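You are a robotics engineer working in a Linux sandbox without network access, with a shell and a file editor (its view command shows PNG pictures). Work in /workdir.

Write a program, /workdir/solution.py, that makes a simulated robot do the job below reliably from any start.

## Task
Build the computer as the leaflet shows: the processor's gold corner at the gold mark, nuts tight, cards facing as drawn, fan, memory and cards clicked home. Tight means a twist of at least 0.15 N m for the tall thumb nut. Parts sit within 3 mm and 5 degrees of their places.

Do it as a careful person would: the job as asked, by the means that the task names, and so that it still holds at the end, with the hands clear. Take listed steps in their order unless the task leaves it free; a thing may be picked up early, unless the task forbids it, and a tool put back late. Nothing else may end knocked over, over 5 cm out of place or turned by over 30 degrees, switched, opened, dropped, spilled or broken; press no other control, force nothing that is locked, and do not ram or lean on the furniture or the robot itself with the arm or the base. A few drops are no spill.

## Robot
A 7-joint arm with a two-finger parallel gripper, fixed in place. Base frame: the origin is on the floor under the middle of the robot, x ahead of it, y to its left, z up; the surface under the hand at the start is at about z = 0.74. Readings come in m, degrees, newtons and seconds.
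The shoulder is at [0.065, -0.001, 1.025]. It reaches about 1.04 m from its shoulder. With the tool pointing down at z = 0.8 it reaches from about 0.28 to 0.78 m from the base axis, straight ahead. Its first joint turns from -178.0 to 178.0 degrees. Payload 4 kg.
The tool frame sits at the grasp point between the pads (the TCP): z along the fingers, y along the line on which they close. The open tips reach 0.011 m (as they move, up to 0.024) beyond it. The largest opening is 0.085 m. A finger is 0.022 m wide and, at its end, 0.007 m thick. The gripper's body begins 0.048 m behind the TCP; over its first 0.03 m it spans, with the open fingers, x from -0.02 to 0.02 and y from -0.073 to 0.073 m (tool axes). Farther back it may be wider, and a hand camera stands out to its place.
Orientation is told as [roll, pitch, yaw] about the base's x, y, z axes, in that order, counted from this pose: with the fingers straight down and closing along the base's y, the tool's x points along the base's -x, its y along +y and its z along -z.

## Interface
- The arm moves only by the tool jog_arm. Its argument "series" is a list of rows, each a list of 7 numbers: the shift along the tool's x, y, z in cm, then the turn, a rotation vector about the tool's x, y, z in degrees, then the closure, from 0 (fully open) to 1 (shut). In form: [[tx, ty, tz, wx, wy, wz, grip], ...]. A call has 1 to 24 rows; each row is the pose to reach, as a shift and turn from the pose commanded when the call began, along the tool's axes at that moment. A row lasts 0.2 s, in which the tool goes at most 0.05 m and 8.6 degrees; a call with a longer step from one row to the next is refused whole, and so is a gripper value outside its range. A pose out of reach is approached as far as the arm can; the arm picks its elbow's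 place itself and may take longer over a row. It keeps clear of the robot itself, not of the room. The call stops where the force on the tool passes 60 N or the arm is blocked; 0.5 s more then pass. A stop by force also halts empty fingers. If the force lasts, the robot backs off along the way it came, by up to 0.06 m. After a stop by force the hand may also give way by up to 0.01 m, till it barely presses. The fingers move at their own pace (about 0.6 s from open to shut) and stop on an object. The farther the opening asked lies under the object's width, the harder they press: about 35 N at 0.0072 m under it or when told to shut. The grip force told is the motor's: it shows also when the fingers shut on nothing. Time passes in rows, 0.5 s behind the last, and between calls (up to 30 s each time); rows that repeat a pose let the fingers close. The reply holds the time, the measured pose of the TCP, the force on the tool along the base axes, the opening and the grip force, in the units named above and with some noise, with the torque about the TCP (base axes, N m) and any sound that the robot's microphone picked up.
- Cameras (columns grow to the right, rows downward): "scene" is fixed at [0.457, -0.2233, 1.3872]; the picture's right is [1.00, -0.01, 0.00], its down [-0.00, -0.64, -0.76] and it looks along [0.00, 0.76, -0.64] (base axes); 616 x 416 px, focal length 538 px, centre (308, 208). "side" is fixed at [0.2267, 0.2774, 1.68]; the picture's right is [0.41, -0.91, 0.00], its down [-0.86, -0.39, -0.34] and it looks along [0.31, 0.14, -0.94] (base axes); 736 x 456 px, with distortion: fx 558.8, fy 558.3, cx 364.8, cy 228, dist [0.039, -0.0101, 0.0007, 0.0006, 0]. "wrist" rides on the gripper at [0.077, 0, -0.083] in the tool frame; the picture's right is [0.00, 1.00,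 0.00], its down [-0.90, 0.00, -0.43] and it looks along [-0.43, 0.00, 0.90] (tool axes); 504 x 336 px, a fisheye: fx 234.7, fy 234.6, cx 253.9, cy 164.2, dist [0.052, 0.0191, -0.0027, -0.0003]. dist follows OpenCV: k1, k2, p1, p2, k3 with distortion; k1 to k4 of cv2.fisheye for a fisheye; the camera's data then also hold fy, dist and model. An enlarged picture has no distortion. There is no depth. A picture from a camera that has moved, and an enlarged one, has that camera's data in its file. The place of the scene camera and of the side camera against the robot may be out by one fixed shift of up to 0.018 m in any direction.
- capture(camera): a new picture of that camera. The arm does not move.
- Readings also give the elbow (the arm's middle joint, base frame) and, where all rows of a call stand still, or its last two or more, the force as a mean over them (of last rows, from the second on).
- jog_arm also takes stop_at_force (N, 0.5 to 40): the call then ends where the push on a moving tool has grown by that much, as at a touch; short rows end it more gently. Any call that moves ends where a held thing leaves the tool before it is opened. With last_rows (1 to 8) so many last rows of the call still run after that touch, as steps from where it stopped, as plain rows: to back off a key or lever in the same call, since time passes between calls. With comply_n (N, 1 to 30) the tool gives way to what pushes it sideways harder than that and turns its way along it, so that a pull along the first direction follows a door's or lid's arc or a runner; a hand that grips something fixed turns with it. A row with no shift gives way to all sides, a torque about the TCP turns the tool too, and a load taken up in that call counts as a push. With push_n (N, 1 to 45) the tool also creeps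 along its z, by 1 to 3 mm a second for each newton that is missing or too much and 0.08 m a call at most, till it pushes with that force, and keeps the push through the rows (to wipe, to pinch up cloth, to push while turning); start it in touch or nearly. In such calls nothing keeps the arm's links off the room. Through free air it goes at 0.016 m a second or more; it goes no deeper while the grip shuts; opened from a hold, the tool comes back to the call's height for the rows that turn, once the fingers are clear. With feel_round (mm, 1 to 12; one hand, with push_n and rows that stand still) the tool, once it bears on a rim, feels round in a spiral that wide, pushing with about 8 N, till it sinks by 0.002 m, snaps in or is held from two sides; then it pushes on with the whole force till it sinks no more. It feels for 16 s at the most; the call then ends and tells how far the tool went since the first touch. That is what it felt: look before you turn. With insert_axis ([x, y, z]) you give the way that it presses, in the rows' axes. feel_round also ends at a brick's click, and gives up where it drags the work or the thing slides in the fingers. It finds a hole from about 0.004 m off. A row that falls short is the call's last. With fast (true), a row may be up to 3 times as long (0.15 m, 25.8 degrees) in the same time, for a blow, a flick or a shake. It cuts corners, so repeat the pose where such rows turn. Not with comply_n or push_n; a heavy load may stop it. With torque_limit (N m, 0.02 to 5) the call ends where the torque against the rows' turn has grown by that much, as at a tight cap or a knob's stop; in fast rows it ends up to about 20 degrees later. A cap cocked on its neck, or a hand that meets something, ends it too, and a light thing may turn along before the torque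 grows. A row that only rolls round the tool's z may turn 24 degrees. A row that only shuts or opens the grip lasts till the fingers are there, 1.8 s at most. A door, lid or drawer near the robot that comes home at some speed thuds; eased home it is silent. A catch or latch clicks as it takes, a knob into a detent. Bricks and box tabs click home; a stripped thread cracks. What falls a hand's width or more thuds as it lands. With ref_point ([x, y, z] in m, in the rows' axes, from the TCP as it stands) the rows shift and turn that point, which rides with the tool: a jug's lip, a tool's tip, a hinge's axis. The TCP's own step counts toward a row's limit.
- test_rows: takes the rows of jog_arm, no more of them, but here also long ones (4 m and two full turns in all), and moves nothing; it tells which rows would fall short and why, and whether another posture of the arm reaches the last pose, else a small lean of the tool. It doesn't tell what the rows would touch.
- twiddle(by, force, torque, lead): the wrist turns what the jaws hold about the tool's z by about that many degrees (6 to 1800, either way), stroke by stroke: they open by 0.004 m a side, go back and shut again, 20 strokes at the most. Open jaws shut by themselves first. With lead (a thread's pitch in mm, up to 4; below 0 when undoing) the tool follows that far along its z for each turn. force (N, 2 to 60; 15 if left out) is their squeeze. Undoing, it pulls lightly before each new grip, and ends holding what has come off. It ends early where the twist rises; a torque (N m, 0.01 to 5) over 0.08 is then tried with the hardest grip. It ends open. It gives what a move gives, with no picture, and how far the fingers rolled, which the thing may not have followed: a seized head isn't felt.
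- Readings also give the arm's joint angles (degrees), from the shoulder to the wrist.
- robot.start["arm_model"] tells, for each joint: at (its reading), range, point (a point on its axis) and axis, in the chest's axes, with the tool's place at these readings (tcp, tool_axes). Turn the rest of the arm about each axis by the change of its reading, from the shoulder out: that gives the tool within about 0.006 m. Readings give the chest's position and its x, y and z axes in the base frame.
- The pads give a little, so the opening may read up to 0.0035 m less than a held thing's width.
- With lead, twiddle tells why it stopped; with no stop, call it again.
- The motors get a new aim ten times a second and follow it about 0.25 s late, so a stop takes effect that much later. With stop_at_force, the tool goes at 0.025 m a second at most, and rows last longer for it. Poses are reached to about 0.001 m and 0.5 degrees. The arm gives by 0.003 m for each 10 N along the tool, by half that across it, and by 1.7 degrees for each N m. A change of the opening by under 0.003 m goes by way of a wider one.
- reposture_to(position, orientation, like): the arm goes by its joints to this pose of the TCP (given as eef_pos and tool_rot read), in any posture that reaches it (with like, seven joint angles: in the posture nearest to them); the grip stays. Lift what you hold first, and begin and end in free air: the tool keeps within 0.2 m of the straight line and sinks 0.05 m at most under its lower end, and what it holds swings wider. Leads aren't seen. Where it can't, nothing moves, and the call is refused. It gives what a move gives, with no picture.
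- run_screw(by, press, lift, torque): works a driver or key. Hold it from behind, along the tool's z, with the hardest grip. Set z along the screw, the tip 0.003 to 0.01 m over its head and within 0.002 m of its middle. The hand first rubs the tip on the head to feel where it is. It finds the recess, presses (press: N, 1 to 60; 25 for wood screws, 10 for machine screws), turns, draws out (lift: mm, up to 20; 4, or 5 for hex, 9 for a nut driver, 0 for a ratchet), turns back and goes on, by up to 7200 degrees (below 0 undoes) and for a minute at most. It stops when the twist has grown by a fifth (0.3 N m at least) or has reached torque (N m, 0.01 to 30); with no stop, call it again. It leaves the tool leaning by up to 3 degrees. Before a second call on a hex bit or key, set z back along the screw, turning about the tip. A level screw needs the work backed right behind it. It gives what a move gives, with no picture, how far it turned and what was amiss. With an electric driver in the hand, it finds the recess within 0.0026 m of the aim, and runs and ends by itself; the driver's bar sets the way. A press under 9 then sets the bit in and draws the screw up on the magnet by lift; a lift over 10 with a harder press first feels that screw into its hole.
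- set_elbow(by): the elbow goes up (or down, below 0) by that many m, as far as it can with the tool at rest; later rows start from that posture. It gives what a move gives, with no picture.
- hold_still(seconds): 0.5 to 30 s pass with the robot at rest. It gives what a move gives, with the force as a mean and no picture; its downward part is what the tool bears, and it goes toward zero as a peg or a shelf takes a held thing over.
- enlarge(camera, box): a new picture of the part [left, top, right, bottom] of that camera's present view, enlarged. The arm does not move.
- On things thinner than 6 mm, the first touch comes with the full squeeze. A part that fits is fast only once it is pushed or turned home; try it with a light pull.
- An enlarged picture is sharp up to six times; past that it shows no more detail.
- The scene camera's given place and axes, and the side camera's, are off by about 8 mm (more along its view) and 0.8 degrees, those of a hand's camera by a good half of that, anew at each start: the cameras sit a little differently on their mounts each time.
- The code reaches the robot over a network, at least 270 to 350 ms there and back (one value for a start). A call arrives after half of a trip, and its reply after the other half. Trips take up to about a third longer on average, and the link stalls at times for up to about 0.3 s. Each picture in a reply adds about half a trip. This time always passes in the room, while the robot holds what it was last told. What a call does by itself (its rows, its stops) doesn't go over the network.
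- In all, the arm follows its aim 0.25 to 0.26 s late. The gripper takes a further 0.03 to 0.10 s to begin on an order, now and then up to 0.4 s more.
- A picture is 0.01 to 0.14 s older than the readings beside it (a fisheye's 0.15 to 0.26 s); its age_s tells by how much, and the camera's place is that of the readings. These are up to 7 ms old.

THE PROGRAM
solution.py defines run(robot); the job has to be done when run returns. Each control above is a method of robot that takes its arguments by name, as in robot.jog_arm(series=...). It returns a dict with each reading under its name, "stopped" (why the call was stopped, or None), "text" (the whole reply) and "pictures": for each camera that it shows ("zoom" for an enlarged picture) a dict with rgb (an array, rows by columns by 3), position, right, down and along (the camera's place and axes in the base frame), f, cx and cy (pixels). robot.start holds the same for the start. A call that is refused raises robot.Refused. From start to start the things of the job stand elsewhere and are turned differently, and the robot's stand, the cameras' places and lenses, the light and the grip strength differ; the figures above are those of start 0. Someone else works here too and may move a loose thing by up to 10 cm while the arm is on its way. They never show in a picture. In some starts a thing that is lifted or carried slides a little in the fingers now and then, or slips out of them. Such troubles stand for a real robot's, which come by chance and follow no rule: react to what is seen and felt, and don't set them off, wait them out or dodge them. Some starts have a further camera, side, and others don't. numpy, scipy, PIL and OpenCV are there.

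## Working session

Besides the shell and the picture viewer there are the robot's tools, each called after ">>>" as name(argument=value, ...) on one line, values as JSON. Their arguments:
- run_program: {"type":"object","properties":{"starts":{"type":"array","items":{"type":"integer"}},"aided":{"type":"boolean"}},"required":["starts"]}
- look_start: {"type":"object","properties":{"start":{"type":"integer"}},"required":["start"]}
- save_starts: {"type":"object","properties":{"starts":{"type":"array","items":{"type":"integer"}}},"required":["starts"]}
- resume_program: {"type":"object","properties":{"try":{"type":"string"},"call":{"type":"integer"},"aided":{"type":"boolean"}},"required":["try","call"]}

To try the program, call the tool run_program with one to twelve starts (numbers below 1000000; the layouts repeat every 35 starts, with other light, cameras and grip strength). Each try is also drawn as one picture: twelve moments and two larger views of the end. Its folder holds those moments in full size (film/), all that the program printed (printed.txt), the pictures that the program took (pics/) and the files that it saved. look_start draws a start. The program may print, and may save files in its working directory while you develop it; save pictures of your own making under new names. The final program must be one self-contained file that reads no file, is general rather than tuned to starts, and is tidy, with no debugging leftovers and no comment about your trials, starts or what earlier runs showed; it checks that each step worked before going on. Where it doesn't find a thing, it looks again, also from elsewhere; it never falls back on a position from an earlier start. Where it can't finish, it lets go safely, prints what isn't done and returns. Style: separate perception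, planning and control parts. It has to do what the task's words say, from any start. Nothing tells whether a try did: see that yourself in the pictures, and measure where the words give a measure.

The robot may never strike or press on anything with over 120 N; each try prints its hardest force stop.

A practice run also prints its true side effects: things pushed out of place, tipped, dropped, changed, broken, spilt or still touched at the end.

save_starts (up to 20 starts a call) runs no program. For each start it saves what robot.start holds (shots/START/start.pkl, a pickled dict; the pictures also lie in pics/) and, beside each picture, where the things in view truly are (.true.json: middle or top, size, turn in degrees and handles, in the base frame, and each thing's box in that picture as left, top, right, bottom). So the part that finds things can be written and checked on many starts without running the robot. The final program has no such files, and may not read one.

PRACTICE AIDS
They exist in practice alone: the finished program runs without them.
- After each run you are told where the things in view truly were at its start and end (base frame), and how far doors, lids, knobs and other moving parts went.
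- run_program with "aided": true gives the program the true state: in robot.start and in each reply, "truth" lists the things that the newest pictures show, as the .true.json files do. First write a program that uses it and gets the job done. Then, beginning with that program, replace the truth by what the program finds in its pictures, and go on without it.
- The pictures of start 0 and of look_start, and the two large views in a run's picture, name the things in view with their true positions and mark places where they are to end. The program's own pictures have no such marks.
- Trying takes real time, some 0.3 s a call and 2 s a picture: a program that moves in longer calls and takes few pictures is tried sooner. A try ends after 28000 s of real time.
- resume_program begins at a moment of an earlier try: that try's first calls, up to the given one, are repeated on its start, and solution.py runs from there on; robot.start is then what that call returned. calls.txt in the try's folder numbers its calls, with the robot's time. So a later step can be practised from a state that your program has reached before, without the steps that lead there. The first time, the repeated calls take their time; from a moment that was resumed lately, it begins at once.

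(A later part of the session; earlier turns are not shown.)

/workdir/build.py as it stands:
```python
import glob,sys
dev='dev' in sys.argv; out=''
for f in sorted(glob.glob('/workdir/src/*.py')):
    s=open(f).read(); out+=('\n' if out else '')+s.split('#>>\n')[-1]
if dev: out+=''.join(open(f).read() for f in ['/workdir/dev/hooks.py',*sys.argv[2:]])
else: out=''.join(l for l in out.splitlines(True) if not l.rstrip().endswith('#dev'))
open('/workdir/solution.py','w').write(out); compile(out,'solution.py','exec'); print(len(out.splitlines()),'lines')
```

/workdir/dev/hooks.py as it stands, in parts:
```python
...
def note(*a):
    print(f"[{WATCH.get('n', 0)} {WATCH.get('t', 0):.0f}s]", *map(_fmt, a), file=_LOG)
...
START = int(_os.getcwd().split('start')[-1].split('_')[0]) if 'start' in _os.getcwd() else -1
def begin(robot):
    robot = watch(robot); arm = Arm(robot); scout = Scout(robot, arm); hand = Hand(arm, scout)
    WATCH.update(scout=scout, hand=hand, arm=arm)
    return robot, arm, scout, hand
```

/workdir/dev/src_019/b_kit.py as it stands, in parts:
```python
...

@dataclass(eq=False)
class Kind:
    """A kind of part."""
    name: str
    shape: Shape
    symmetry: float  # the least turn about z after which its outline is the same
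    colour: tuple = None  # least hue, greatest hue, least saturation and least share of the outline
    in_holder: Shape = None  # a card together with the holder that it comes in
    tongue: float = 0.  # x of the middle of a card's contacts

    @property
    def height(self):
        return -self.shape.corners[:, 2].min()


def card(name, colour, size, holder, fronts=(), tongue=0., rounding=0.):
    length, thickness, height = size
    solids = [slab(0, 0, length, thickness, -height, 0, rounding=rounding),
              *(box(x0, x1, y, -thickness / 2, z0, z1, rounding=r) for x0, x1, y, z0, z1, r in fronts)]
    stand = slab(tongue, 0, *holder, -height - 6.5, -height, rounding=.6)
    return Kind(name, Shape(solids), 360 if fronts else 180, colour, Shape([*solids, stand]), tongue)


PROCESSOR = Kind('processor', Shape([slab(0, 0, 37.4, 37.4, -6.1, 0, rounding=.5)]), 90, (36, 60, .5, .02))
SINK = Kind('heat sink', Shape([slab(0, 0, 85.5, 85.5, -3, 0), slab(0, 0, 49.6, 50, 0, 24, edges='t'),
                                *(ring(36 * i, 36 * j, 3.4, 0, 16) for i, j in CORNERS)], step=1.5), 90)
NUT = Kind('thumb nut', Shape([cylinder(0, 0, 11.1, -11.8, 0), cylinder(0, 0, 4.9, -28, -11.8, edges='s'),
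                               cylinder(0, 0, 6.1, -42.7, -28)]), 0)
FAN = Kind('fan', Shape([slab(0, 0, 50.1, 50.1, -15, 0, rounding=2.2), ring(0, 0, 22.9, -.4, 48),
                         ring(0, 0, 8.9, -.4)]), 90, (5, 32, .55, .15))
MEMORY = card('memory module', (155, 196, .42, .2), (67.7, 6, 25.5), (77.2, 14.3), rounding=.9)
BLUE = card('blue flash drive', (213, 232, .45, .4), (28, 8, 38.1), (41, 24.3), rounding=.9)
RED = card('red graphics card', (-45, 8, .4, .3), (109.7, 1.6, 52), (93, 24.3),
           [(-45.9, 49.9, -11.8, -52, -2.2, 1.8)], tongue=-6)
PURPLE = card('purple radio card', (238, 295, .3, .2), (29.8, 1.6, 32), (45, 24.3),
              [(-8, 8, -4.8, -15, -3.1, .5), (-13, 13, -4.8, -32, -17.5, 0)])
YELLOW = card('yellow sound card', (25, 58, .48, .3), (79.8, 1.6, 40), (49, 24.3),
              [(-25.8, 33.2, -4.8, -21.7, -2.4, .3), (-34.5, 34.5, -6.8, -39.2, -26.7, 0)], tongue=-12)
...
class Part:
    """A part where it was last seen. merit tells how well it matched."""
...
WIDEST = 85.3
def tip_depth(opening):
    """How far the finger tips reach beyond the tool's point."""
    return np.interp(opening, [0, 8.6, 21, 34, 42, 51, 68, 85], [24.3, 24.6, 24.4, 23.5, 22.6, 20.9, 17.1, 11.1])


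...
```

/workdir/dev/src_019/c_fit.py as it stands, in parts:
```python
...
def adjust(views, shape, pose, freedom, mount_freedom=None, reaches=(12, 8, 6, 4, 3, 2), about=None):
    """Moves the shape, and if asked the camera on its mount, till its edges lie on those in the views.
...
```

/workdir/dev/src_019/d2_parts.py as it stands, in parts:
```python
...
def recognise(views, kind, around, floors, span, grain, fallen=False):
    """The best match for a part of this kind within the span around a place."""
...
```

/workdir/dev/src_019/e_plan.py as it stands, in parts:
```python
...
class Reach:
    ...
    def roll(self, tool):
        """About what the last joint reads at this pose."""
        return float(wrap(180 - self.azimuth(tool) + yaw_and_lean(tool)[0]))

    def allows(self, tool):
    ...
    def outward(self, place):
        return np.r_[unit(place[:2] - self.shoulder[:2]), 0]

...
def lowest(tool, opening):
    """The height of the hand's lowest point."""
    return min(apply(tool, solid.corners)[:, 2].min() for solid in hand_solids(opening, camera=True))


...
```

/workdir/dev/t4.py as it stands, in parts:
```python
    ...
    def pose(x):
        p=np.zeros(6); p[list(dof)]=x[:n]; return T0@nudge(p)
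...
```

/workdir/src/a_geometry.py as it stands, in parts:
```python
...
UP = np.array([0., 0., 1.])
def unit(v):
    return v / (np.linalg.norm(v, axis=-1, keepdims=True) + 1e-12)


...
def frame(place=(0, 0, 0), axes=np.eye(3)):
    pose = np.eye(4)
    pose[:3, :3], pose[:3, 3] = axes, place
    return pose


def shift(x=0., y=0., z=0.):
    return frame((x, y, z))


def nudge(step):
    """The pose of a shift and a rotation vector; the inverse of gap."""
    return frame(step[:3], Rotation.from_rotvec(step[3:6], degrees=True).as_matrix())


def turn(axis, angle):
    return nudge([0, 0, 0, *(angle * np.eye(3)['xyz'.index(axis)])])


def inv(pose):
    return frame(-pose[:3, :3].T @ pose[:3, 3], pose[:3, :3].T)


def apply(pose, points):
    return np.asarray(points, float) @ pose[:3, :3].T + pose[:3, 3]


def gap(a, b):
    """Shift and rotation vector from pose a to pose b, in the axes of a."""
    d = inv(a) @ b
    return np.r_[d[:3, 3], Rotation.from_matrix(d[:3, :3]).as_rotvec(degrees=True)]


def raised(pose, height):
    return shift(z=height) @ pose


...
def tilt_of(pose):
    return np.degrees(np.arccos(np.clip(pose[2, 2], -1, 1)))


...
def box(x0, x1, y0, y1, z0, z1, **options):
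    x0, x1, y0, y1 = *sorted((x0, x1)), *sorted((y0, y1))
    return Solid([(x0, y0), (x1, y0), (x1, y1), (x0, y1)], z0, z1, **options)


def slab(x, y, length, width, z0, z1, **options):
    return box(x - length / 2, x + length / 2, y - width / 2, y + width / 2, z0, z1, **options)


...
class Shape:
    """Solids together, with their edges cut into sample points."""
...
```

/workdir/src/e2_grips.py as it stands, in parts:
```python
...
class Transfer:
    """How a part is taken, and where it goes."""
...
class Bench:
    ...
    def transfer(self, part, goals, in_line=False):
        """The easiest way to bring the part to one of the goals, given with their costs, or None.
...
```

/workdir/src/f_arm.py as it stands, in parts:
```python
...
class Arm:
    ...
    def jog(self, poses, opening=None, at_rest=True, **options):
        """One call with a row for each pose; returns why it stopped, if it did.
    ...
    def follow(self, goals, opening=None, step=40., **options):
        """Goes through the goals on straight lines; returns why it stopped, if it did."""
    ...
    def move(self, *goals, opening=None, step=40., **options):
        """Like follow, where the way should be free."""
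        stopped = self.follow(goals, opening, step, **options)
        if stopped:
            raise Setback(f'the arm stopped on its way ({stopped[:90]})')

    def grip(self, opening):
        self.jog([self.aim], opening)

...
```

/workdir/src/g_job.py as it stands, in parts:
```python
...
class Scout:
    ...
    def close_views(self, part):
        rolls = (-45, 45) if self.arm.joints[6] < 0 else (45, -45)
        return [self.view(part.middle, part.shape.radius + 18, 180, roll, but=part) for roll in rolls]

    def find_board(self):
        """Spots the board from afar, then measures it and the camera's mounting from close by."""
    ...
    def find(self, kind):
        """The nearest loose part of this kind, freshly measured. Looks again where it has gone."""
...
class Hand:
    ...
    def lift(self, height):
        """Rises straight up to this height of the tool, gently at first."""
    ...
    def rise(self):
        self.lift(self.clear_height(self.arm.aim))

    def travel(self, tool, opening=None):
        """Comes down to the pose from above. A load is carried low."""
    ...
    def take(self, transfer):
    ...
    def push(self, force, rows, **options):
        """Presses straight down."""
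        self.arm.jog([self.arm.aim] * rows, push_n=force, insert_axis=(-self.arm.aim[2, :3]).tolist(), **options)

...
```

```bash
cd /workdir && python - <<'EOF'
s=open('src/b_kit.py').read()
i,j=s.index('@dataclass(eq=False)\nclass Kind'),s.index('PROCESSOR = Kind')
s=s[:i]+'''@dataclass(eq=False)
class Kind:
    """A kind of part."""
    name: str
    shape: Shape
    symmetry: float  # the least turn about z after which its outline is the same
    colour: tuple = None  # least hue, greatest hue, least saturation and least share of the outline
    body: Shape = None  # a card without its contacts
    holder: Shape = None  # the holder that a card comes in, in the card's frame
    tongue: float = 0.  # x of the middle of a card's contacts

    @property
    def height(self):
        return -(self.body or self.shape).corners[:, 2].min()

    @cached_property
    def in_holder(self):
        return self.holder and Shape(self.body.solids + self.holder.solids)


def card(name, colour, size, contacts, holder, fronts=(), tongue=0., rounding=0.):
    length, thickness, height = size
    solids = [slab(0, 0, length, thickness, -height, 0, rounding=rounding),
              *(box(x0, x1, y, -thickness / 2, z0, z1, rounding=r) for x0, x1, y, z0, z1, r in fronts)]
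    return Kind(name, Shape([*solids, slab(tongue, 0, contacts, 1.6, -height - 5, -height, edges='bs')]),
                360 if fronts else 180, colour, Shape(solids),
                Shape([slab(tongue, 0, *holder, -height - 6.5, -height, rounding=.6)]), tongue)


'''+s[j:]
for a,b in (('(77.2, 14.3)','63'),('(41, 24.3)','17'),('(93, 24.3)','69'),('(45, 24.3)','21'),('(49, 24.3)','25')): s=s.replace(a,b+', '+a)
open('src/b_kit.py','w').write(s)
EOF
cat > exp/flat.py <<'EOF'
def run(robot):
    robot, arm, scout, hand = begin(robot)
    scout.find_board(); bench = scout.bench; B = bench.board
    kind, face = {0: (MEMORY, 0), 1: (MEMORY, 180), 2: (BLUE, 0), 5: (BLUE, 180), 35: (YELLOW, 0), 36: (YELLOW, 180), 37: (PURPLE, 0), 40: (PURPLE, 180), 70: (RED, 0), 71: (RED, 180)}[START]
    x, y = {MEMORY: (145, 65), BLUE: (220, -151), YELLOW: (187, -88), PURPLE: (135, -152), RED: (196, -29)}[kind]
    bench.parts = [Part(kind, B @ shift(x, y, 6.5 + kind.height), kind.in_holder)]
    part = scout.find(kind)
    goal = B @ shift(-195, -95, 2) @ turn('x', 25) @ turn('z', face) @ shift(z=kind.height + 5)
    tr = bench.transfer(part, [(B @ shift(-195, -95, 7 + kind.height) @ turn('z', face), 0)])
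    hand.take(tr); hand.lift(arm.pose[2, 3] + 120); hand.travel(raised(goal @ inv(tr.held), 80)); arm.move(goal @ inv(tr.held), step=10)
    arm.grip(60); hand.load = None; hand.rise()
    part.pose = B @ shift(-195, -115, 3) @ turn('x', 90) @ shift(*-kind.shape.middle); part.shape = kind.shape; bench.parts.append(part)
    L = np.ptp(kind.shape.corners[:, 0])
    for lean, dx in ((45, 0), (60, 0), (30, 0)):
        views = scout.close_views(part)
        seen = recognise(views, kind, part.middle, [B[2, 3]], 24, 2, fallen=True); seen.pose = adjust(views, kind.shape, seen.pose, (1, 1, 1, 2, 2, 2), reaches=(4, 3, 2))[0]
        part.pose = P = seen.pose; up = np.sign(P[2, 1])
        note('flat', kind.name, seen.merit, 'front up' if up < 0 else 'back up', (inv(B) @ P)[:3, :3].round(2).tolist(), 'low', apply(inv(B) @ P, kind.shape.corners)[:, 2].min())
        if kind is RED:
            s = -np.sign(P[:3, 0] @ arm.reach.outward(part.middle)); W = 57.; c = np.array([0., 0, -28.5]); axis = np.array([0., 0, 1]); head = np.array([s, 0., 0])
        else:
            W = L; c = np.array([0., 0, -.4 * kind.height]); axis = np.array([1., 0, 0]); head = np.array([0., 0, 1])
        back = np.cos(np.radians(lean)) * np.array([0, up, 0]) + np.sin(np.radians(lean)) * head
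        opts = [P @ frame(c, np.c_[np.cross(sg * axis, -back), sg * axis, -back]) for sg in (1, -1)]
        T = max(opts, key=lambda t: t[2, 0])
        corner = apply(T, [-11, 0, tip_depth(W)]); T = shift(*(apply(P, c) - corner)) @ T
        T = raised(T, B[2, 3] - apply(T, [-11, 0, tip_depth(W)])[2])
        op = min(W + 10, WIDEST); note('roll', arm.reach.roll(T), arm.reach.allows(T), W)
        hand.travel(raised(T, 15), op)
        arm.follow([raised(T, -7)], step=.4, stop_at_force=2)
        z = lambda w: apply(arm.pose, [-11, 0, tip_depth(w)])[2] - B[2, 3]
        note('floor', z(arm.opening), arm.force)
        floor = z(arm.opening); T = raised(T, floor + .2)
        arm.move(T, step=1); arm.jog([T] * 2); note('ready', z(W) - floor)
        arm.grip(W - 4); note('gentle', arm.opening, arm.squeeze, z(W) - floor, arm.force); arm.grip(0); note('grip', arm.opening, arm.squeeze, z(W) - floor, arm.force)
        scout.look(part.middle, kind.shape.radius + 15)
        if arm.opening < W - 12:
            arm.grip(op); hand.rise(); continue
        held = inv(arm.pose) @ P; hand.load = Transfer(part, held, arm.opening, op, P); bench.parts.remove(part)
        def look(tag):
            v = scout.look(apply(arm.pose @ held, kind.shape.middle), kind.shape.radius + 15)
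            f, _, sup = adjust([v], kind.shape, v.tool @ held, (2, 2, 2, 6, 6, 6), about=v.tool @ shift(z=tip_depth(W) - 4))
            note(tag, gap(v.tool @ held, f), sup, arm.opening)
        try:
            arm.move(raised(T, 60), step=4); look('lifted')
            way = np.cross(P[:3, :3] @ head, UP); R = nudge([0, 0, 0, *(90 * unit(way))]) @ frame(axes=P[:3, :3])
            U = shift(*(part.middle - apply(R, kind.shape.middle))) @ R; U = raised(U, B[2, 3] - apply(U, kind.shape.corners)[:, 2].min())
            TU = U @ inv(held); note('upright', 180 - tilt_of(TU), arm.reach.allows(TU), lowest(TU, W) - B[2, 3])
            arm.move(raised(TU, 40), step=8); look('turned')
            if lowest(TU, W) > B[2, 3] + 2:
                arm.move(raised(TU, 6), step=5); arm.follow([raised(TU, -4)], step=.5, stop_at_force=3); note('touch', gap(U, arm.pose @ held), arm.force)
                for f in (8, 25):
                    hand.push(f, 12); note('push', f, gap(U, arm.pose @ held), arm.force); look('pushed')
                arm.move(raised(TU, 40), step=5)
            arm.move(raised(T, 40), step=8); arm.move(raised(T, 3), step=4)
        except Setback as e:
            note('SETBACK', e)
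        arm.grip(op); hand.load = None; bench.parts.append(part); hand.rise()
EOF
python build.py dev exp/flat.py
```

```text
1415 lines
```

>>> run_program(starts=[0,1,2,5,35,36,37,40,70,71], aided=true)

```text
start 0: the program crashed; ended at 158 s after 71 calls; force stops 0; side effects: none; picture: runs/022_start0/film.png
truly, at the start (base frame, m): main board middle [0.517, 0.429, 0.769], turned -45.0 degrees; processor middle [0.358, 0.377, 0.764], turned -41.0 degrees; heat sink middle [0.378, 0.702, 0.765], turned -157.0 degrees; tall thumb nut middle [0.376, 0.566, 0.772], turned 18.0 degrees; tall thumb nut middle [0.362, 0.522, 0.772], turned -45.0 degrees; tall thumb nut middle [0.446, 0.644, 0.772], turned 76.0 degrees; tall thumb nut middle [0.43, 0.576, 0.772], turned 142.0 degrees; orange fan middle [0.419, 0.311, 0.758], turned -40.0 degrees; memory module middle [0.666, 0.371, 0.767], turned -45.0 degrees; memory module middle [0.692, 0.345, 0.767], turned -45.0 degrees; memory module middle [0.718, 0.319, 0.767], turned -45.0 degrees; memory module middle [0.744, 0.293, 0.767], turned -45.0 degrees; red graphics card middle [0.635, 0.269, 0.78], turned -45.0 degrees; blue flash drive middle [0.566, 0.167, 0.773], turned -45.0 degrees; yellow sound card middle [0.586, 0.234, 0.774], turned -45.0 degrees; purple radio card middle [0.504, 0.226, 0.77], turned -45.0 degrees
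truly, at the end (base frame, m): main board middle [0.517, 0.429, 0.769], turned -45.0 degrees; processor middle [0.358, 0.377, 0.764], turned -41.0 degrees; heat sink middle [0.378, 0.702, 0.765], turned -157.0 degrees; tall thumb nut middle [0.376, 0.566, 0.772], turned 18.0 degrees; tall thumb nut middle [0.362, 0.522, 0.772], turned -45.0 degrees; tall thumb nut middle [0.446, 0.644, 0.772], turned 76.0 degrees; tall thumb nut middle [0.43, 0.576, 0.772], turned 142.0 degrees; orange fan middle [0.419, 0.31, 0.758], turned -40.0 degrees; memory module middle [0.303, 0.493, 0.754], turned -133.0 degrees; memory module middle [0.692, 0.345, 0.767], turned -45.0 degrees; memory module middle [0.718, 0.319, 0.767], turned -45.0 degrees; memory module middle [0.744, 0.293, 0.767], turned -45.0 degrees; red graphics card middle [0.635, 0.269, 0.78], turned -45.0 degrees; blue flash drive middle [0.566, 0.167, 0.773], turned -45.0 degrees; yellow sound card middle [0.586, 0.234, 0.774], turned -45.0 degrees; purple radio card middle [0.504, 0.226, 0.77], turned -45.0 degrees
Traceback (most recent call last):
  File "solution.py", line 1391, in run
    arm.move(T, step=1); arm.jog([T] * 2); note('ready', z(W) - floor)
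                         ~~~~~~~^^^^^^^^^
  File "solution.py", line 946, in jog
    self._read(self.robot.jog_arm(series=rows, **options))
               ~~~~~~~~~~~~~~~~~~^^^^^^^^^^^^^^^^^^^^^^^^
  File "solution.py", line 1338, in call
    r = getattr(robot, k)(**kw); WATCH['n'] = WATCH.get('n', 0) + 1; WATCH['t'] = r.get('time_s', WATCH.get('t', 0))
Refused: row 1 steps farther than a row can; nothing moved

start 1: the program ran to its end; ended at 268 s after 106 calls; force stops 0; side effects: none; picture: runs/022_start1/film.png
truly, at the start (base frame, m): main board middle [0.484, 0.336, 0.769], turned -45.0 degrees; processor middle [0.325, 0.283, 0.764], turned -41.0 degrees; heat sink middle [0.2, 0.497, 0.762], turned 115.0 degrees; tall thumb nut middle [0.332, 0.48, 0.772], turned 150.0 degrees; tall thumb nut middle [0.351, 0.399, 0.772], turned -146.0 degrees; tall thumb nut middle [0.406, 0.535, 0.772], turned 57.0 degrees; tall thumb nut middle [0.4, 0.45, 0.772], turned 13.0 degrees; orange fan middle [0.387, 0.217, 0.758], turned -40.0 degrees; memory module middle [0.633, 0.279, 0.767], turned -45.0 degrees; memory module middle [0.659, 0.253, 0.767], turned -45.0 degrees; memory module middle [0.685, 0.227, 0.767], turned -45.0 degrees; memory module middle [0.711, 0.201, 0.767], turned -45.0 degrees; red graphics card middle [0.603, 0.177, 0.78], turned -45.0 degrees; blue flash drive middle [0.534, 0.074, 0.773], turned -45.0 degrees; yellow sound card middle [0.554, 0.141, 0.774], turned -45.0 degrees; purple radio card middle [0.472, 0.133, 0.77], turned -45.0 degrees
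truly, at the end (base frame, m): main board middle [0.484, 0.336, 0.769], turned -45.0 degrees; processor middle [0.325, 0.283, 0.764], turned -41.0 degrees; heat sink middle [0.2, 0.497, 0.762], turned 115.0 degrees; tall thumb nut middle [0.332, 0.48, 0.772], turned 150.0 degrees; tall thumb nut middle [0.351, 0.399, 0.772], turned -146.0 degrees; tall thumb nut middle [0.406, 0.535, 0.772], turned 57.0 degrees; tall thumb nut middle [0.4, 0.45, 0.772], turned 13.0 degrees; orange fan middle [0.387, 0.217, 0.758], turned -40.0 degrees; memory module middle [0.268, 0.396, 0.754], turned 46.0 degrees; memory module middle [0.659, 0.253, 0.767], turned -45.0 degrees; memory module middle [0.685, 0.227, 0.767], turned -45.0 degrees; memory module middle [0.711, 0.201, 0.767], turned -45.0 degrees; red graphics card middle [0.603, 0.177, 0.78], turned -45.0 degrees; blue flash drive middle [0.534, 0.074, 0.773], turned -45.0 degrees; yellow sound card middle [0.554, 0.141, 0.774], turned -45.0 degrees; purple radio card middle [0.472, 0.133, 0.77], turned -45.0 degrees

start 2: the program ran to its end; ended at 295 s after 120 calls; force stops 0; side effects: none; picture: runs/022_start2/film.png
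truly, at the start (base frame, m): main board middle [0.484, 0.407, 0.769], turned -45.0 degrees; processor middle [0.325, 0.354, 0.764], turned -41.0 degrees; heat sink middle [0.262, 0.658, 0.761], turned -95.0 degrees; tall thumb nut middle [0.286, 0.541, 0.772], turned -45.0 degrees; tall thumb nut middle [0.329, 0.499, 0.772], turned -45.0 degrees; tall thumb nut middle [0.372, 0.595, 0.772], turned 160.0 degrees; tall thumb nut middle [0.393, 0.518, 0.772], turned -58.0 degrees; orange fan middle [0.387, 0.288, 0.758], turned -40.0 degrees; memory module middle [0.633, 0.35, 0.767], turned -45.0 degrees; memory module middle [0.659, 0.324, 0.767], turned -45.0 degrees; memory module middle [0.685, 0.298, 0.767], turned -45.0 degrees; memory module middle [0.711, 0.272, 0.767], turned -45.0 degrees; red graphics card middle [0.603, 0.248, 0.78], turned -45.0 degrees; blue flash drive middle [0.534, 0.145, 0.773], turned -45.0 degrees; yellow sound card middle [0.554, 0.212, 0.774], turned -45.0 degrees; purple radio card middle [0.472, 0.204, 0.77], turned -45.0 degrees
truly, at the end (base frame, m): main board middle [0.484, 0.407, 0.769], turned -45.0 degrees; processor middle [0.325, 0.354, 0.764], turned -41.0 degrees; heat sink middle [0.262, 0.658, 0.761], turned -95.0 degrees; tall thumb nut middle [0.286, 0.541, 0.772], turned -45.0 degrees; tall thumb nut middle [0.329, 0.499, 0.772], turned -45.0 degrees; tall thumb nut middle [0.372, 0.595, 0.772], turned 160.0 degrees; tall thumb nut middle [0.393, 0.518, 0.772], turned -58.0 degrees; orange fan middle [0.387, 0.288, 0.758], turned -40.0 degrees; memory module middle [0.633, 0.35, 0.767], turned -45.0 degrees; memory module middle [0.659, 0.324, 0.767], turned -45.0 degrees; memory module middle [0.685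, 0.298, 0.767], turned -45.0 degrees; memory module middle [0.711, 0.272, 0.767], turned -45.0 degrees; red graphics card middle [0.603, 0.248, 0.78], turned -45.0 degrees; blue flash drive middle [0.248, 0.446, 0.755], turned -48.0 degrees; yellow sound card middle [0.554, 0.212, 0.774], turned -45.0 degrees; purple radio card middle [0.472, 0.204, 0.77], turned -45.0 degrees

start 5: the program ran to its end; ended at 285 s after 122 calls; force stops 0; side effects: none; picture: runs/022_start5/film.png
truly, at the start (base frame, m): main board middle [0.413, 0.477, 0.769], turned -45.0 degrees; processor middle [0.254, 0.424, 0.764], turned -41.0 degrees; heat sink middle [0.153, 0.667, 0.762], turned -153.0 degrees; tall thumb nut middle [0.275, 0.639, 0.772], turned -109.0 degrees; tall thumb nut middle [0.302, 0.557, 0.772], turned -121.0 degrees; tall thumb nut middle [0.287, 0.704, 0.772], turned -156.0 degrees; tall thumb nut middle [0.371, 0.663, 0.772], turned 137.0 degrees; orange fan middle [0.316, 0.359, 0.758], turned -40.0 degrees; memory module middle [0.562, 0.421, 0.767], turned -45.0 degrees; memory module middle [0.588, 0.395, 0.767], turned -45.0 degrees; memory module middle [0.614, 0.369, 0.767], turned -45.0 degrees; memory module middle [0.641, 0.342, 0.767], turned -45.0 degrees; red graphics card middle [0.532, 0.319, 0.78], turned -45.0 degrees; blue flash drive middle [0.463, 0.216, 0.773], turned -45.0 degrees; yellow sound card middle [0.484, 0.283, 0.774], turned -45.0 degrees; purple radio card middle [0.402, 0.275, 0.77], turned -45.0 degrees
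truly, at the end (base frame, m): main board middle [0.413, 0.477, 0.769], turned -45.0 degrees; processor middle [0.254, 0.424, 0.764], turned -41.0 degrees; heat sink middle [0.153, 0.667, 0.762], turned -153.0 degrees; tall thumb nut middle [0.275, 0.639, 0.772], turned -109.0 degrees; tall thumb nut middle [0.302, 0.557, 0.772], turned -121.0 degrees; tall thumb nut middle [0.287, 0.704, 0.772], turned -156.0 degrees; tall thumb nut middle [0.371, 0.663, 0.772], turned 137.0 degrees; orange fan middle [0.316, 0.359, 0.758], turned -40.0 degrees; memory module middle [0.562, 0.421, 0.767], turned -45.0 degrees; memory module middle [0.588, 0.395, 0.767], turned -45.0 degrees; memory module middle [0.614, 0.369, 0.767], turned -45.0 degrees; memory module middle [0.64, 0.342, 0.767], turned -45.0 degrees; red graphics card middle [0.532, 0.319, 0.78], turned -45.0 degrees; blue flash drive middle [0.186, 0.528, 0.755], turned 135.0 degrees; yellow sound card middle [0.484, 0.283, 0.774], turned -45.0 degrees; purple radio card middle [0.401, 0.275, 0.77], turned -45.0 degrees

start 35: the program crashed; ended at 172 s after 71 calls; force stops 0; side effects: none; picture: runs/022_start35/film.png
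truly, at the start (base frame, m): main board middle [0.517, 0.429, 0.769], turned -45.0 degrees; processor middle [0.358, 0.377, 0.764], turned -41.0 degrees; heat sink middle [0.378, 0.702, 0.765], turned -157.0 degrees; tall thumb nut middle [0.376, 0.566, 0.772], turned 18.0 degrees; tall thumb nut middle [0.362, 0.522, 0.772], turned -45.0 degrees; tall thumb nut middle [0.446, 0.644, 0.772], turned 76.0 degrees; tall thumb nut middle [0.43, 0.576, 0.772], turned 142.0 degrees; orange fan middle [0.419, 0.311, 0.758], turned -40.0 degrees; memory module middle [0.666, 0.371, 0.767], turned -45.0 degrees; memory module middle [0.692, 0.345, 0.767], turned -45.0 degrees; memory module middle [0.718, 0.319, 0.767], turned -45.0 degrees; memory module middle [0.744, 0.293, 0.767], turned -45.0 degrees; red graphics card middle [0.635, 0.269, 0.78], turned -45.0 degrees; blue flash drive middle [0.566, 0.167, 0.773], turned -45.0 degrees; yellow sound card middle [0.586, 0.234, 0.774], turned -45.0 degrees; purple radio card middle [0.504, 0.226, 0.77], turned -45.0 degrees
truly, at the end (base frame, m): main board middle [0.517, 0.429, 0.769], turned -45.0 degrees; processor middle [0.358, 0.377, 0.764], turned -41.0 degrees; heat sink middle [0.378, 0.702, 0.765], turned -157.0 degrees; tall thumb nut middle [0.376, 0.566, 0.772], turned 18.0 degrees; tall thumb nut middle [0.362, 0.522, 0.772], turned -45.0 degrees; tall thumb nut middle [0.446, 0.644, 0.772], turned 76.0 degrees; tall thumb nut middle [0.43, 0.576, 0.772], turned 142.0 degrees; orange fan middle [0.419, 0.311, 0.758], turned -40.0 degrees; memory module middle [0.666, 0.371, 0.767], turned -45.0 degrees; memory module middle [0.692, 0.345, 0.767], turned -45.0 degrees; memory module middle [0.718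, 0.319, 0.767], turned -45.0 degrees; memory module middle [0.744, 0.293, 0.767], turned -45.0 degrees; red graphics card middle [0.635, 0.269, 0.78], turned -45.0 degrees; blue flash drive middle [0.566, 0.167, 0.773], turned -45.0 degrees; yellow sound card middle [0.295, 0.482, 0.754], turned -46.0 degrees; purple radio card middle [0.504, 0.226, 0.77], turned -45.0 degrees
Traceback (most recent call last):
  File "solution.py", line 1391, in run
    arm.move(T, step=1); arm.jog([T] * 2); note('ready', z(W) - floor)
                         ~~~~~~~^^^^^^^^^
  File "solution.py", line 946, in jog
    self._read(self.robot.jog_arm(series=rows, **options))
               ~~~~~~~~~~~~~~~~~~^^^^^^^^^^^^^^^^^^^^^^^^
  File "solution.py", line 1338, in call
    r = getattr(robot, k)(**kw); WATCH['n'] = WATCH.get('n', 0) + 1; WATCH['t'] = r.get('time_s', WATCH.get('t', 0))
Refused: row 1 steps farther than a row can; nothing moved

start 36: the program crashed; ended at 233 s after 80 calls; force stops 0; side effects: none; picture: runs/022_start36/film.png
truly, at the start (base frame, m): main board middle [0.484, 0.336, 0.769], turned -45.0 degrees; processor middle [0.325, 0.283, 0.764], turned -41.0 degrees; heat sink middle [0.2, 0.497, 0.762], turned 115.0 degrees; tall thumb nut middle [0.331, 0.48, 0.772], turned 150.0 degrees; tall thumb nut middle [0.351, 0.399, 0.772], turned -146.0 degrees; tall thumb nut middle [0.406, 0.535, 0.772], turned 57.0 degrees; tall thumb nut middle [0.4, 0.45, 0.772], turned 13.0 degrees; orange fan middle [0.387, 0.217, 0.758], turned -40.0 degrees; memory module middle [0.633, 0.28, 0.767], turned -45.0 degrees; memory module middle [0.659, 0.253, 0.767], turned -45.0 degrees; memory module middle [0.685, 0.227, 0.767], turned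 -45.0 degrees; memory module middle [0.711, 0.201, 0.767], turned -45.0 degrees; red graphics card middle [0.603, 0.177, 0.78], turned -45.0 degrees; blue flash drive middle [0.534, 0.074, 0.773], turned -45.0 degrees; yellow sound card middle [0.554, 0.142, 0.774], turned -45.0 degrees; purple radio card middle [0.472, 0.133, 0.77], turned -45.0 degrees
truly, at the end (base frame, m): main board middle [0.484, 0.336, 0.769], turned -45.0 degrees; processor middle [0.325, 0.283, 0.764], turned -41.0 degrees; heat sink middle [0.2, 0.497, 0.762], turned 115.0 degrees; tall thumb nut middle [0.331, 0.48, 0.772], turned 150.0 degrees; tall thumb nut middle [0.351, 0.399, 0.772], turned -146.0 degrees; tall thumb nut middle [0.406, 0.535, 0.772], turned 57.0 degrees; tall thumb nut middle [0.4, 0.45, 0.772], turned 13.0 degrees; orange fan middle [0.387, 0.217, 0.758], turned -40.0 degrees; memory module middle [0.633, 0.28, 0.767], turned -45.0 degrees; memory module middle [0.659, 0.253, 0.767], turned -45.0 degrees; memory module middle [0.685, 0.227, 0.767], turned -45.0 degrees; memory module middle [0.711, 0.201, 0.767], turned -45.0 degrees; red graphics card middle [0.603, 0.177, 0.78], turned -45.0 degrees; blue flash drive middle [0.534, 0.074, 0.773], turned -45.0 degrees; yellow sound card middle [0.272, 0.39, 0.755], turned 136.0 degrees; purple radio card middle [0.472, 0.133, 0.77], turned -45.0 degrees
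Traceback (most recent call last):
  File "solution.py", line 1391, in run
    arm.move(T, step=1); arm.jog([T] * 2); note('ready', z(W) - floor)
                         ~~~~~~~^^^^^^^^^
  File "solution.py", line 946, in jog
    self._read(self.robot.jog_arm(series=rows, **options))
               ~~~~~~~~~~~~~~~~~~^^^^^^^^^^^^^^^^^^^^^^^^
  File "solution.py", line 1338, in call
    r = getattr(robot, k)(**kw); WATCH['n'] = WATCH.get('n', 0) + 1; WATCH['t'] = r.get('time_s', WATCH.get('t', 0))
Refused: row 1 steps farther than a row can; nothing moved

start 37: the program ran to its end; ended at 274 s after 117 calls; force stops 0; side effects: none; picture: runs/022_start37/film.png
truly, at the start (base frame, m): main board middle [0.484, 0.407, 0.769], turned -45.0 degrees; processor middle [0.325, 0.354, 0.764], turned -41.0 degrees; heat sink middle [0.262, 0.658, 0.761], turned -95.0 degrees; tall thumb nut middle [0.286, 0.541, 0.772], turned -45.0 degrees; tall thumb nut middle [0.329, 0.499, 0.772], turned -45.0 degrees; tall thumb nut middle [0.372, 0.595, 0.772], turned 160.0 degrees; tall thumb nut middle [0.393, 0.518, 0.772], turned -58.0 degrees; orange fan middle [0.387, 0.288, 0.758], turned -40.0 degrees; memory module middle [0.633, 0.35, 0.767], turned -45.0 degrees; memory module middle [0.659, 0.324, 0.767], turned -45.0 degrees; memory module middle [0.685, 0.298, 0.767], turned -45.0 degrees; memory module middle [0.711, 0.272, 0.767], turned -45.0 degrees; red graphics card middle [0.603, 0.248, 0.78], turned -45.0 degrees; blue flash drive middle [0.534, 0.145, 0.773], turned -45.0 degrees; yellow sound card middle [0.554, 0.212, 0.774], turned -45.0 degrees; purple radio card middle [0.472, 0.204, 0.77], turned -45.0 degrees
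truly, at the end (base frame, m): main board middle [0.484, 0.407, 0.769], turned -45.0 degrees; processor middle [0.325, 0.354, 0.764], turned -41.0 degrees; heat sink middle [0.262, 0.658, 0.761], turned -95.0 degrees; tall thumb nut middle [0.286, 0.541, 0.772], turned -45.0 degrees; tall thumb nut middle [0.329, 0.499, 0.772], turned -45.0 degrees; tall thumb nut middle [0.372, 0.595, 0.772], turned 160.0 degrees; tall thumb nut middle [0.393, 0.518, 0.772], turned -58.0 degrees; orange fan middle [0.387, 0.288, 0.758], turned -40.0 degrees; memory module middle [0.633, 0.35, 0.767], turned -45.0 degrees; memory module middle [0.659, 0.324, 0.767], turned -45.0 degrees; memory module middle [0.685, 0.298, 0.767], turned -45.0 degrees; memory module middle [0.711, 0.272, 0.767], turned -45.0 degrees; red graphics card middle [0.603, 0.248, 0.78], turned -45.0 degrees; blue flash drive middle [0.534, 0.145, 0.773], turned -45.0 degrees; yellow sound card middle [0.554, 0.212, 0.774], turned -45.0 degrees; purple radio card middle [0.267, 0.463, 0.754], turned -45.0 degrees

start 40: the program ran to its end; ended at 222 s after 93 calls; force stops 0; side effects: none; picture: runs/022_start40/film.png
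truly, at the start (base frame, m): main board middle [0.413, 0.477, 0.769], turned -45.0 degrees; processor middle [0.254, 0.424, 0.764], turned -41.0 degrees; heat sink middle [0.153, 0.667, 0.762], turned -153.0 degrees; tall thumb nut middle [0.275, 0.639, 0.772], turned -109.0 degrees; tall thumb nut middle [0.302, 0.557, 0.772], turned -121.0 degrees; tall thumb nut middle [0.287, 0.704, 0.772], turned -156.0 degrees; tall thumb nut middle [0.371, 0.663, 0.772], turned 137.0 degrees; orange fan middle [0.316, 0.359, 0.758], turned -40.0 degrees; memory module middle [0.562, 0.421, 0.767], turned -45.0 degrees; memory module middle [0.588, 0.395, 0.767], turned -45.0 degrees; memory module middle [0.614, 0.369, 0.767], turned -45.0 degrees; memory module middle [0.641, 0.342, 0.767], turned -45.0 degrees; red graphics card middle [0.532, 0.319, 0.78], turned -45.0 degrees; blue flash drive middle [0.463, 0.216, 0.773], turned -45.0 degrees; yellow sound card middle [0.484, 0.283, 0.774], turned -45.0 degrees; purple radio card middle [0.402, 0.275, 0.77], turned -45.0 degrees
truly, at the end (base frame, m): main board middle [0.413, 0.477, 0.769], turned -45.0 degrees; processor middle [0.254, 0.424, 0.764], turned -41.0 degrees; heat sink middle [0.153, 0.667, 0.762], turned -153.0 degrees; tall thumb nut middle [0.275, 0.639, 0.772], turned -109.0 degrees; tall thumb nut middle [0.302, 0.557, 0.772], turned -121.0 degrees; tall thumb nut middle [0.287, 0.704, 0.772], turned -156.0 degrees; tall thumb nut middle [0.371, 0.663, 0.772], turned 137.0 degrees; orange fan middle [0.316, 0.359, 0.758], turned -40.0 degrees; memory module middle [0.562, 0.421, 0.767], turned -45.0 degrees; memory module middle [0.588, 0.395, 0.767], turned -45.0 degrees; memory module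 middle [0.614, 0.369, 0.767], turned -45.0 degrees; memory module middle [0.641, 0.342, 0.767], turned -45.0 degrees; red graphics card middle [0.532, 0.319, 0.78], turned -45.0 degrees; blue flash drive middle [0.463, 0.216, 0.773], turned -45.0 degrees; yellow sound card middle [0.484, 0.283, 0.774], turned -45.0 degrees; purple radio card middle [0.2, 0.539, 0.754], turned 140.0 degrees

start 70: the program ran to its end; ended at 302 s after 124 calls; force stops 0; side effects: none; picture: runs/022_start70/film.png
truly, at the start (base frame, m): main board middle [0.517, 0.429, 0.769], turned -45.0 degrees; processor middle [0.358, 0.377, 0.764], turned -41.0 degrees; heat sink middle [0.378, 0.702, 0.765], turned -157.0 degrees; tall thumb nut middle [0.376, 0.566, 0.772], turned 18.0 degrees; tall thumb nut middle [0.362, 0.522, 0.772], turned -45.0 degrees; tall thumb nut middle [0.446, 0.644, 0.772], turned 76.0 degrees; tall thumb nut middle [0.43, 0.576, 0.772], turned 142.0 degrees; orange fan middle [0.419, 0.311, 0.758], turned -40.0 degrees; memory module middle [0.666, 0.371, 0.767], turned -45.0 degrees; memory module middle [0.692, 0.345, 0.767], turned -45.0 degrees; memory module middle [0.718, 0.319, 0.767], turned -45.0 degrees; memory module middle [0.744, 0.293, 0.767], turned -45.0 degrees; red graphics card middle [0.635, 0.269, 0.78], turned -45.0 degrees; blue flash drive middle [0.566, 0.167, 0.773], turned -45.0 degrees; yellow sound card middle [0.586, 0.234, 0.774], turned -45.0 degrees; purple radio card middle [0.504, 0.226, 0.77], turned -45.0 degrees
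truly, at the end (base frame, m): main board middle [0.518, 0.429, 0.769], turned -45.0 degrees; processor middle [0.358, 0.377, 0.764], turned -41.0 degrees; heat sink middle [0.378, 0.702, 0.765], turned -157.0 degrees; tall thumb nut middle [0.376, 0.566, 0.772], turned 18.0 degrees; tall thumb nut middle [0.362, 0.522, 0.772], turned -45.0 degrees; tall thumb nut middle [0.447, 0.644, 0.772], turned 76.0 degrees; tall thumb nut middle [0.431, 0.576, 0.772], turned 142.0 degrees; orange fan middle [0.419, 0.311, 0.758], turned -40.0 degrees; memory module middle [0.666, 0.372, 0.767], turned -45.0 degrees; memory module middle [0.692, 0.345, 0.767], turned -45.0 degrees; memory module middle [0.718, 0.319, 0.767], turned -45.0 degrees; memory module middle [0.744, 0.293, 0.767], turned -45.0 degrees; red graphics card middle [0.273, 0.464, 0.757], turned -45.0 degrees; blue flash drive middle [0.566, 0.167, 0.773], turned -45.0 degrees; yellow sound card middle [0.586, 0.234, 0.774], turned -45.0 degrees; purple radio card middle [0.504, 0.226, 0.77], turned -45.0 degrees

start 71: the program crashed; ended at 176 s after 73 calls; force stops 0; side effects: none; picture: runs/022_start71/film.png
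truly, at the start (base frame, m): main board middle [0.484, 0.336, 0.769], turned -45.0 degrees; processor middle [0.325, 0.283, 0.764], turned -41.0 degrees; heat sink middle [0.2, 0.497, 0.762], turned 115.0 degrees; tall thumb nut middle [0.331, 0.48, 0.772], turned 150.0 degrees; tall thumb nut middle [0.351, 0.399, 0.772], turned -146.0 degrees; tall thumb nut middle [0.406, 0.535, 0.772], turned 57.0 degrees; tall thumb nut middle [0.4, 0.45, 0.772], turned 13.0 degrees; orange fan middle [0.387, 0.217, 0.758], turned -40.0 degrees; memory module middle [0.633, 0.28, 0.767], turned -45.0 degrees; memory module middle [0.659, 0.253, 0.767], turned -45.0 degrees; memory module middle [0.685, 0.227, 0.767], turned -45.0 degrees; memory module middle [0.711, 0.201, 0.767], turned -45.0 degrees; red graphics card middle [0.603, 0.177, 0.78], turned -45.0 degrees; blue flash drive middle [0.534, 0.074, 0.773], turned -45.0 degrees; yellow sound card middle [0.554, 0.142, 0.774], turned -45.0 degrees; purple radio card middle [0.472, 0.133, 0.77], turned -45.0 degrees
truly, at the end (base frame, m): main board middle [0.484, 0.336, 0.769], turned -45.0 degrees; processor middle [0.325, 0.283, 0.764], turned -41.0 degrees; heat sink middle [0.2, 0.497, 0.762], turned 115.0 degrees; tall thumb nut middle [0.331, 0.48, 0.772], turned 150.0 degrees; tall thumb nut middle [0.35, 0.399, 0.773], turned -146.0 degrees; tall thumb nut middle [0.406, 0.535, 0.772], turned 57.0 degrees; tall thumb nut middle [0.4, 0.45, 0.772], turned 13.0 degrees; orange fan middle [0.387, 0.217, 0.758], turned -40.0 degrees; memory module middle [0.633, 0.28, 0.767], turned -45.0 degrees; memory module middle [0.659, 0.253, 0.767], turned -45.0 degrees; memory module middle [0.685, 0.227, 0.767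], turned -45.0 degrees; memory module middle [0.711, 0.201, 0.767], turned -45.0 degrees; red graphics card middle [0.268, 0.379, 0.757], turned 134.0 degrees; blue flash drive middle [0.534, 0.074, 0.773], turned -45.0 degrees; yellow sound card middle [0.554, 0.142, 0.774], turned -45.0 degrees; purple radio card middle [0.472, 0.133, 0.77], turned -45.0 degrees
Traceback (most recent call last):
  File "solution.py", line 1386, in run
    hand.travel(raised(T, 15), op)
    ~~~~~~~~~~~^^^^^^^^^^^^^^^^^^^
  File "solution.py", line 1153, in travel
    arm.move(arm.reach.leaned(tool), step=5, stop_at_force=8)
    ~~~~~~~~^^^^^^^^^^^^^^^^^^^^^^^^^^^^^^^^^^^^^^^^^^^^^^^^^
  File "solution.py", line 979, in move
    raise Setback(f'the arm stopped on its way ({stopped[:90]})')
<run_path>.Setback: the arm stopped on its way (stopped in row 17: the force on the tool changed by as much as was asked; the commanded po)
```

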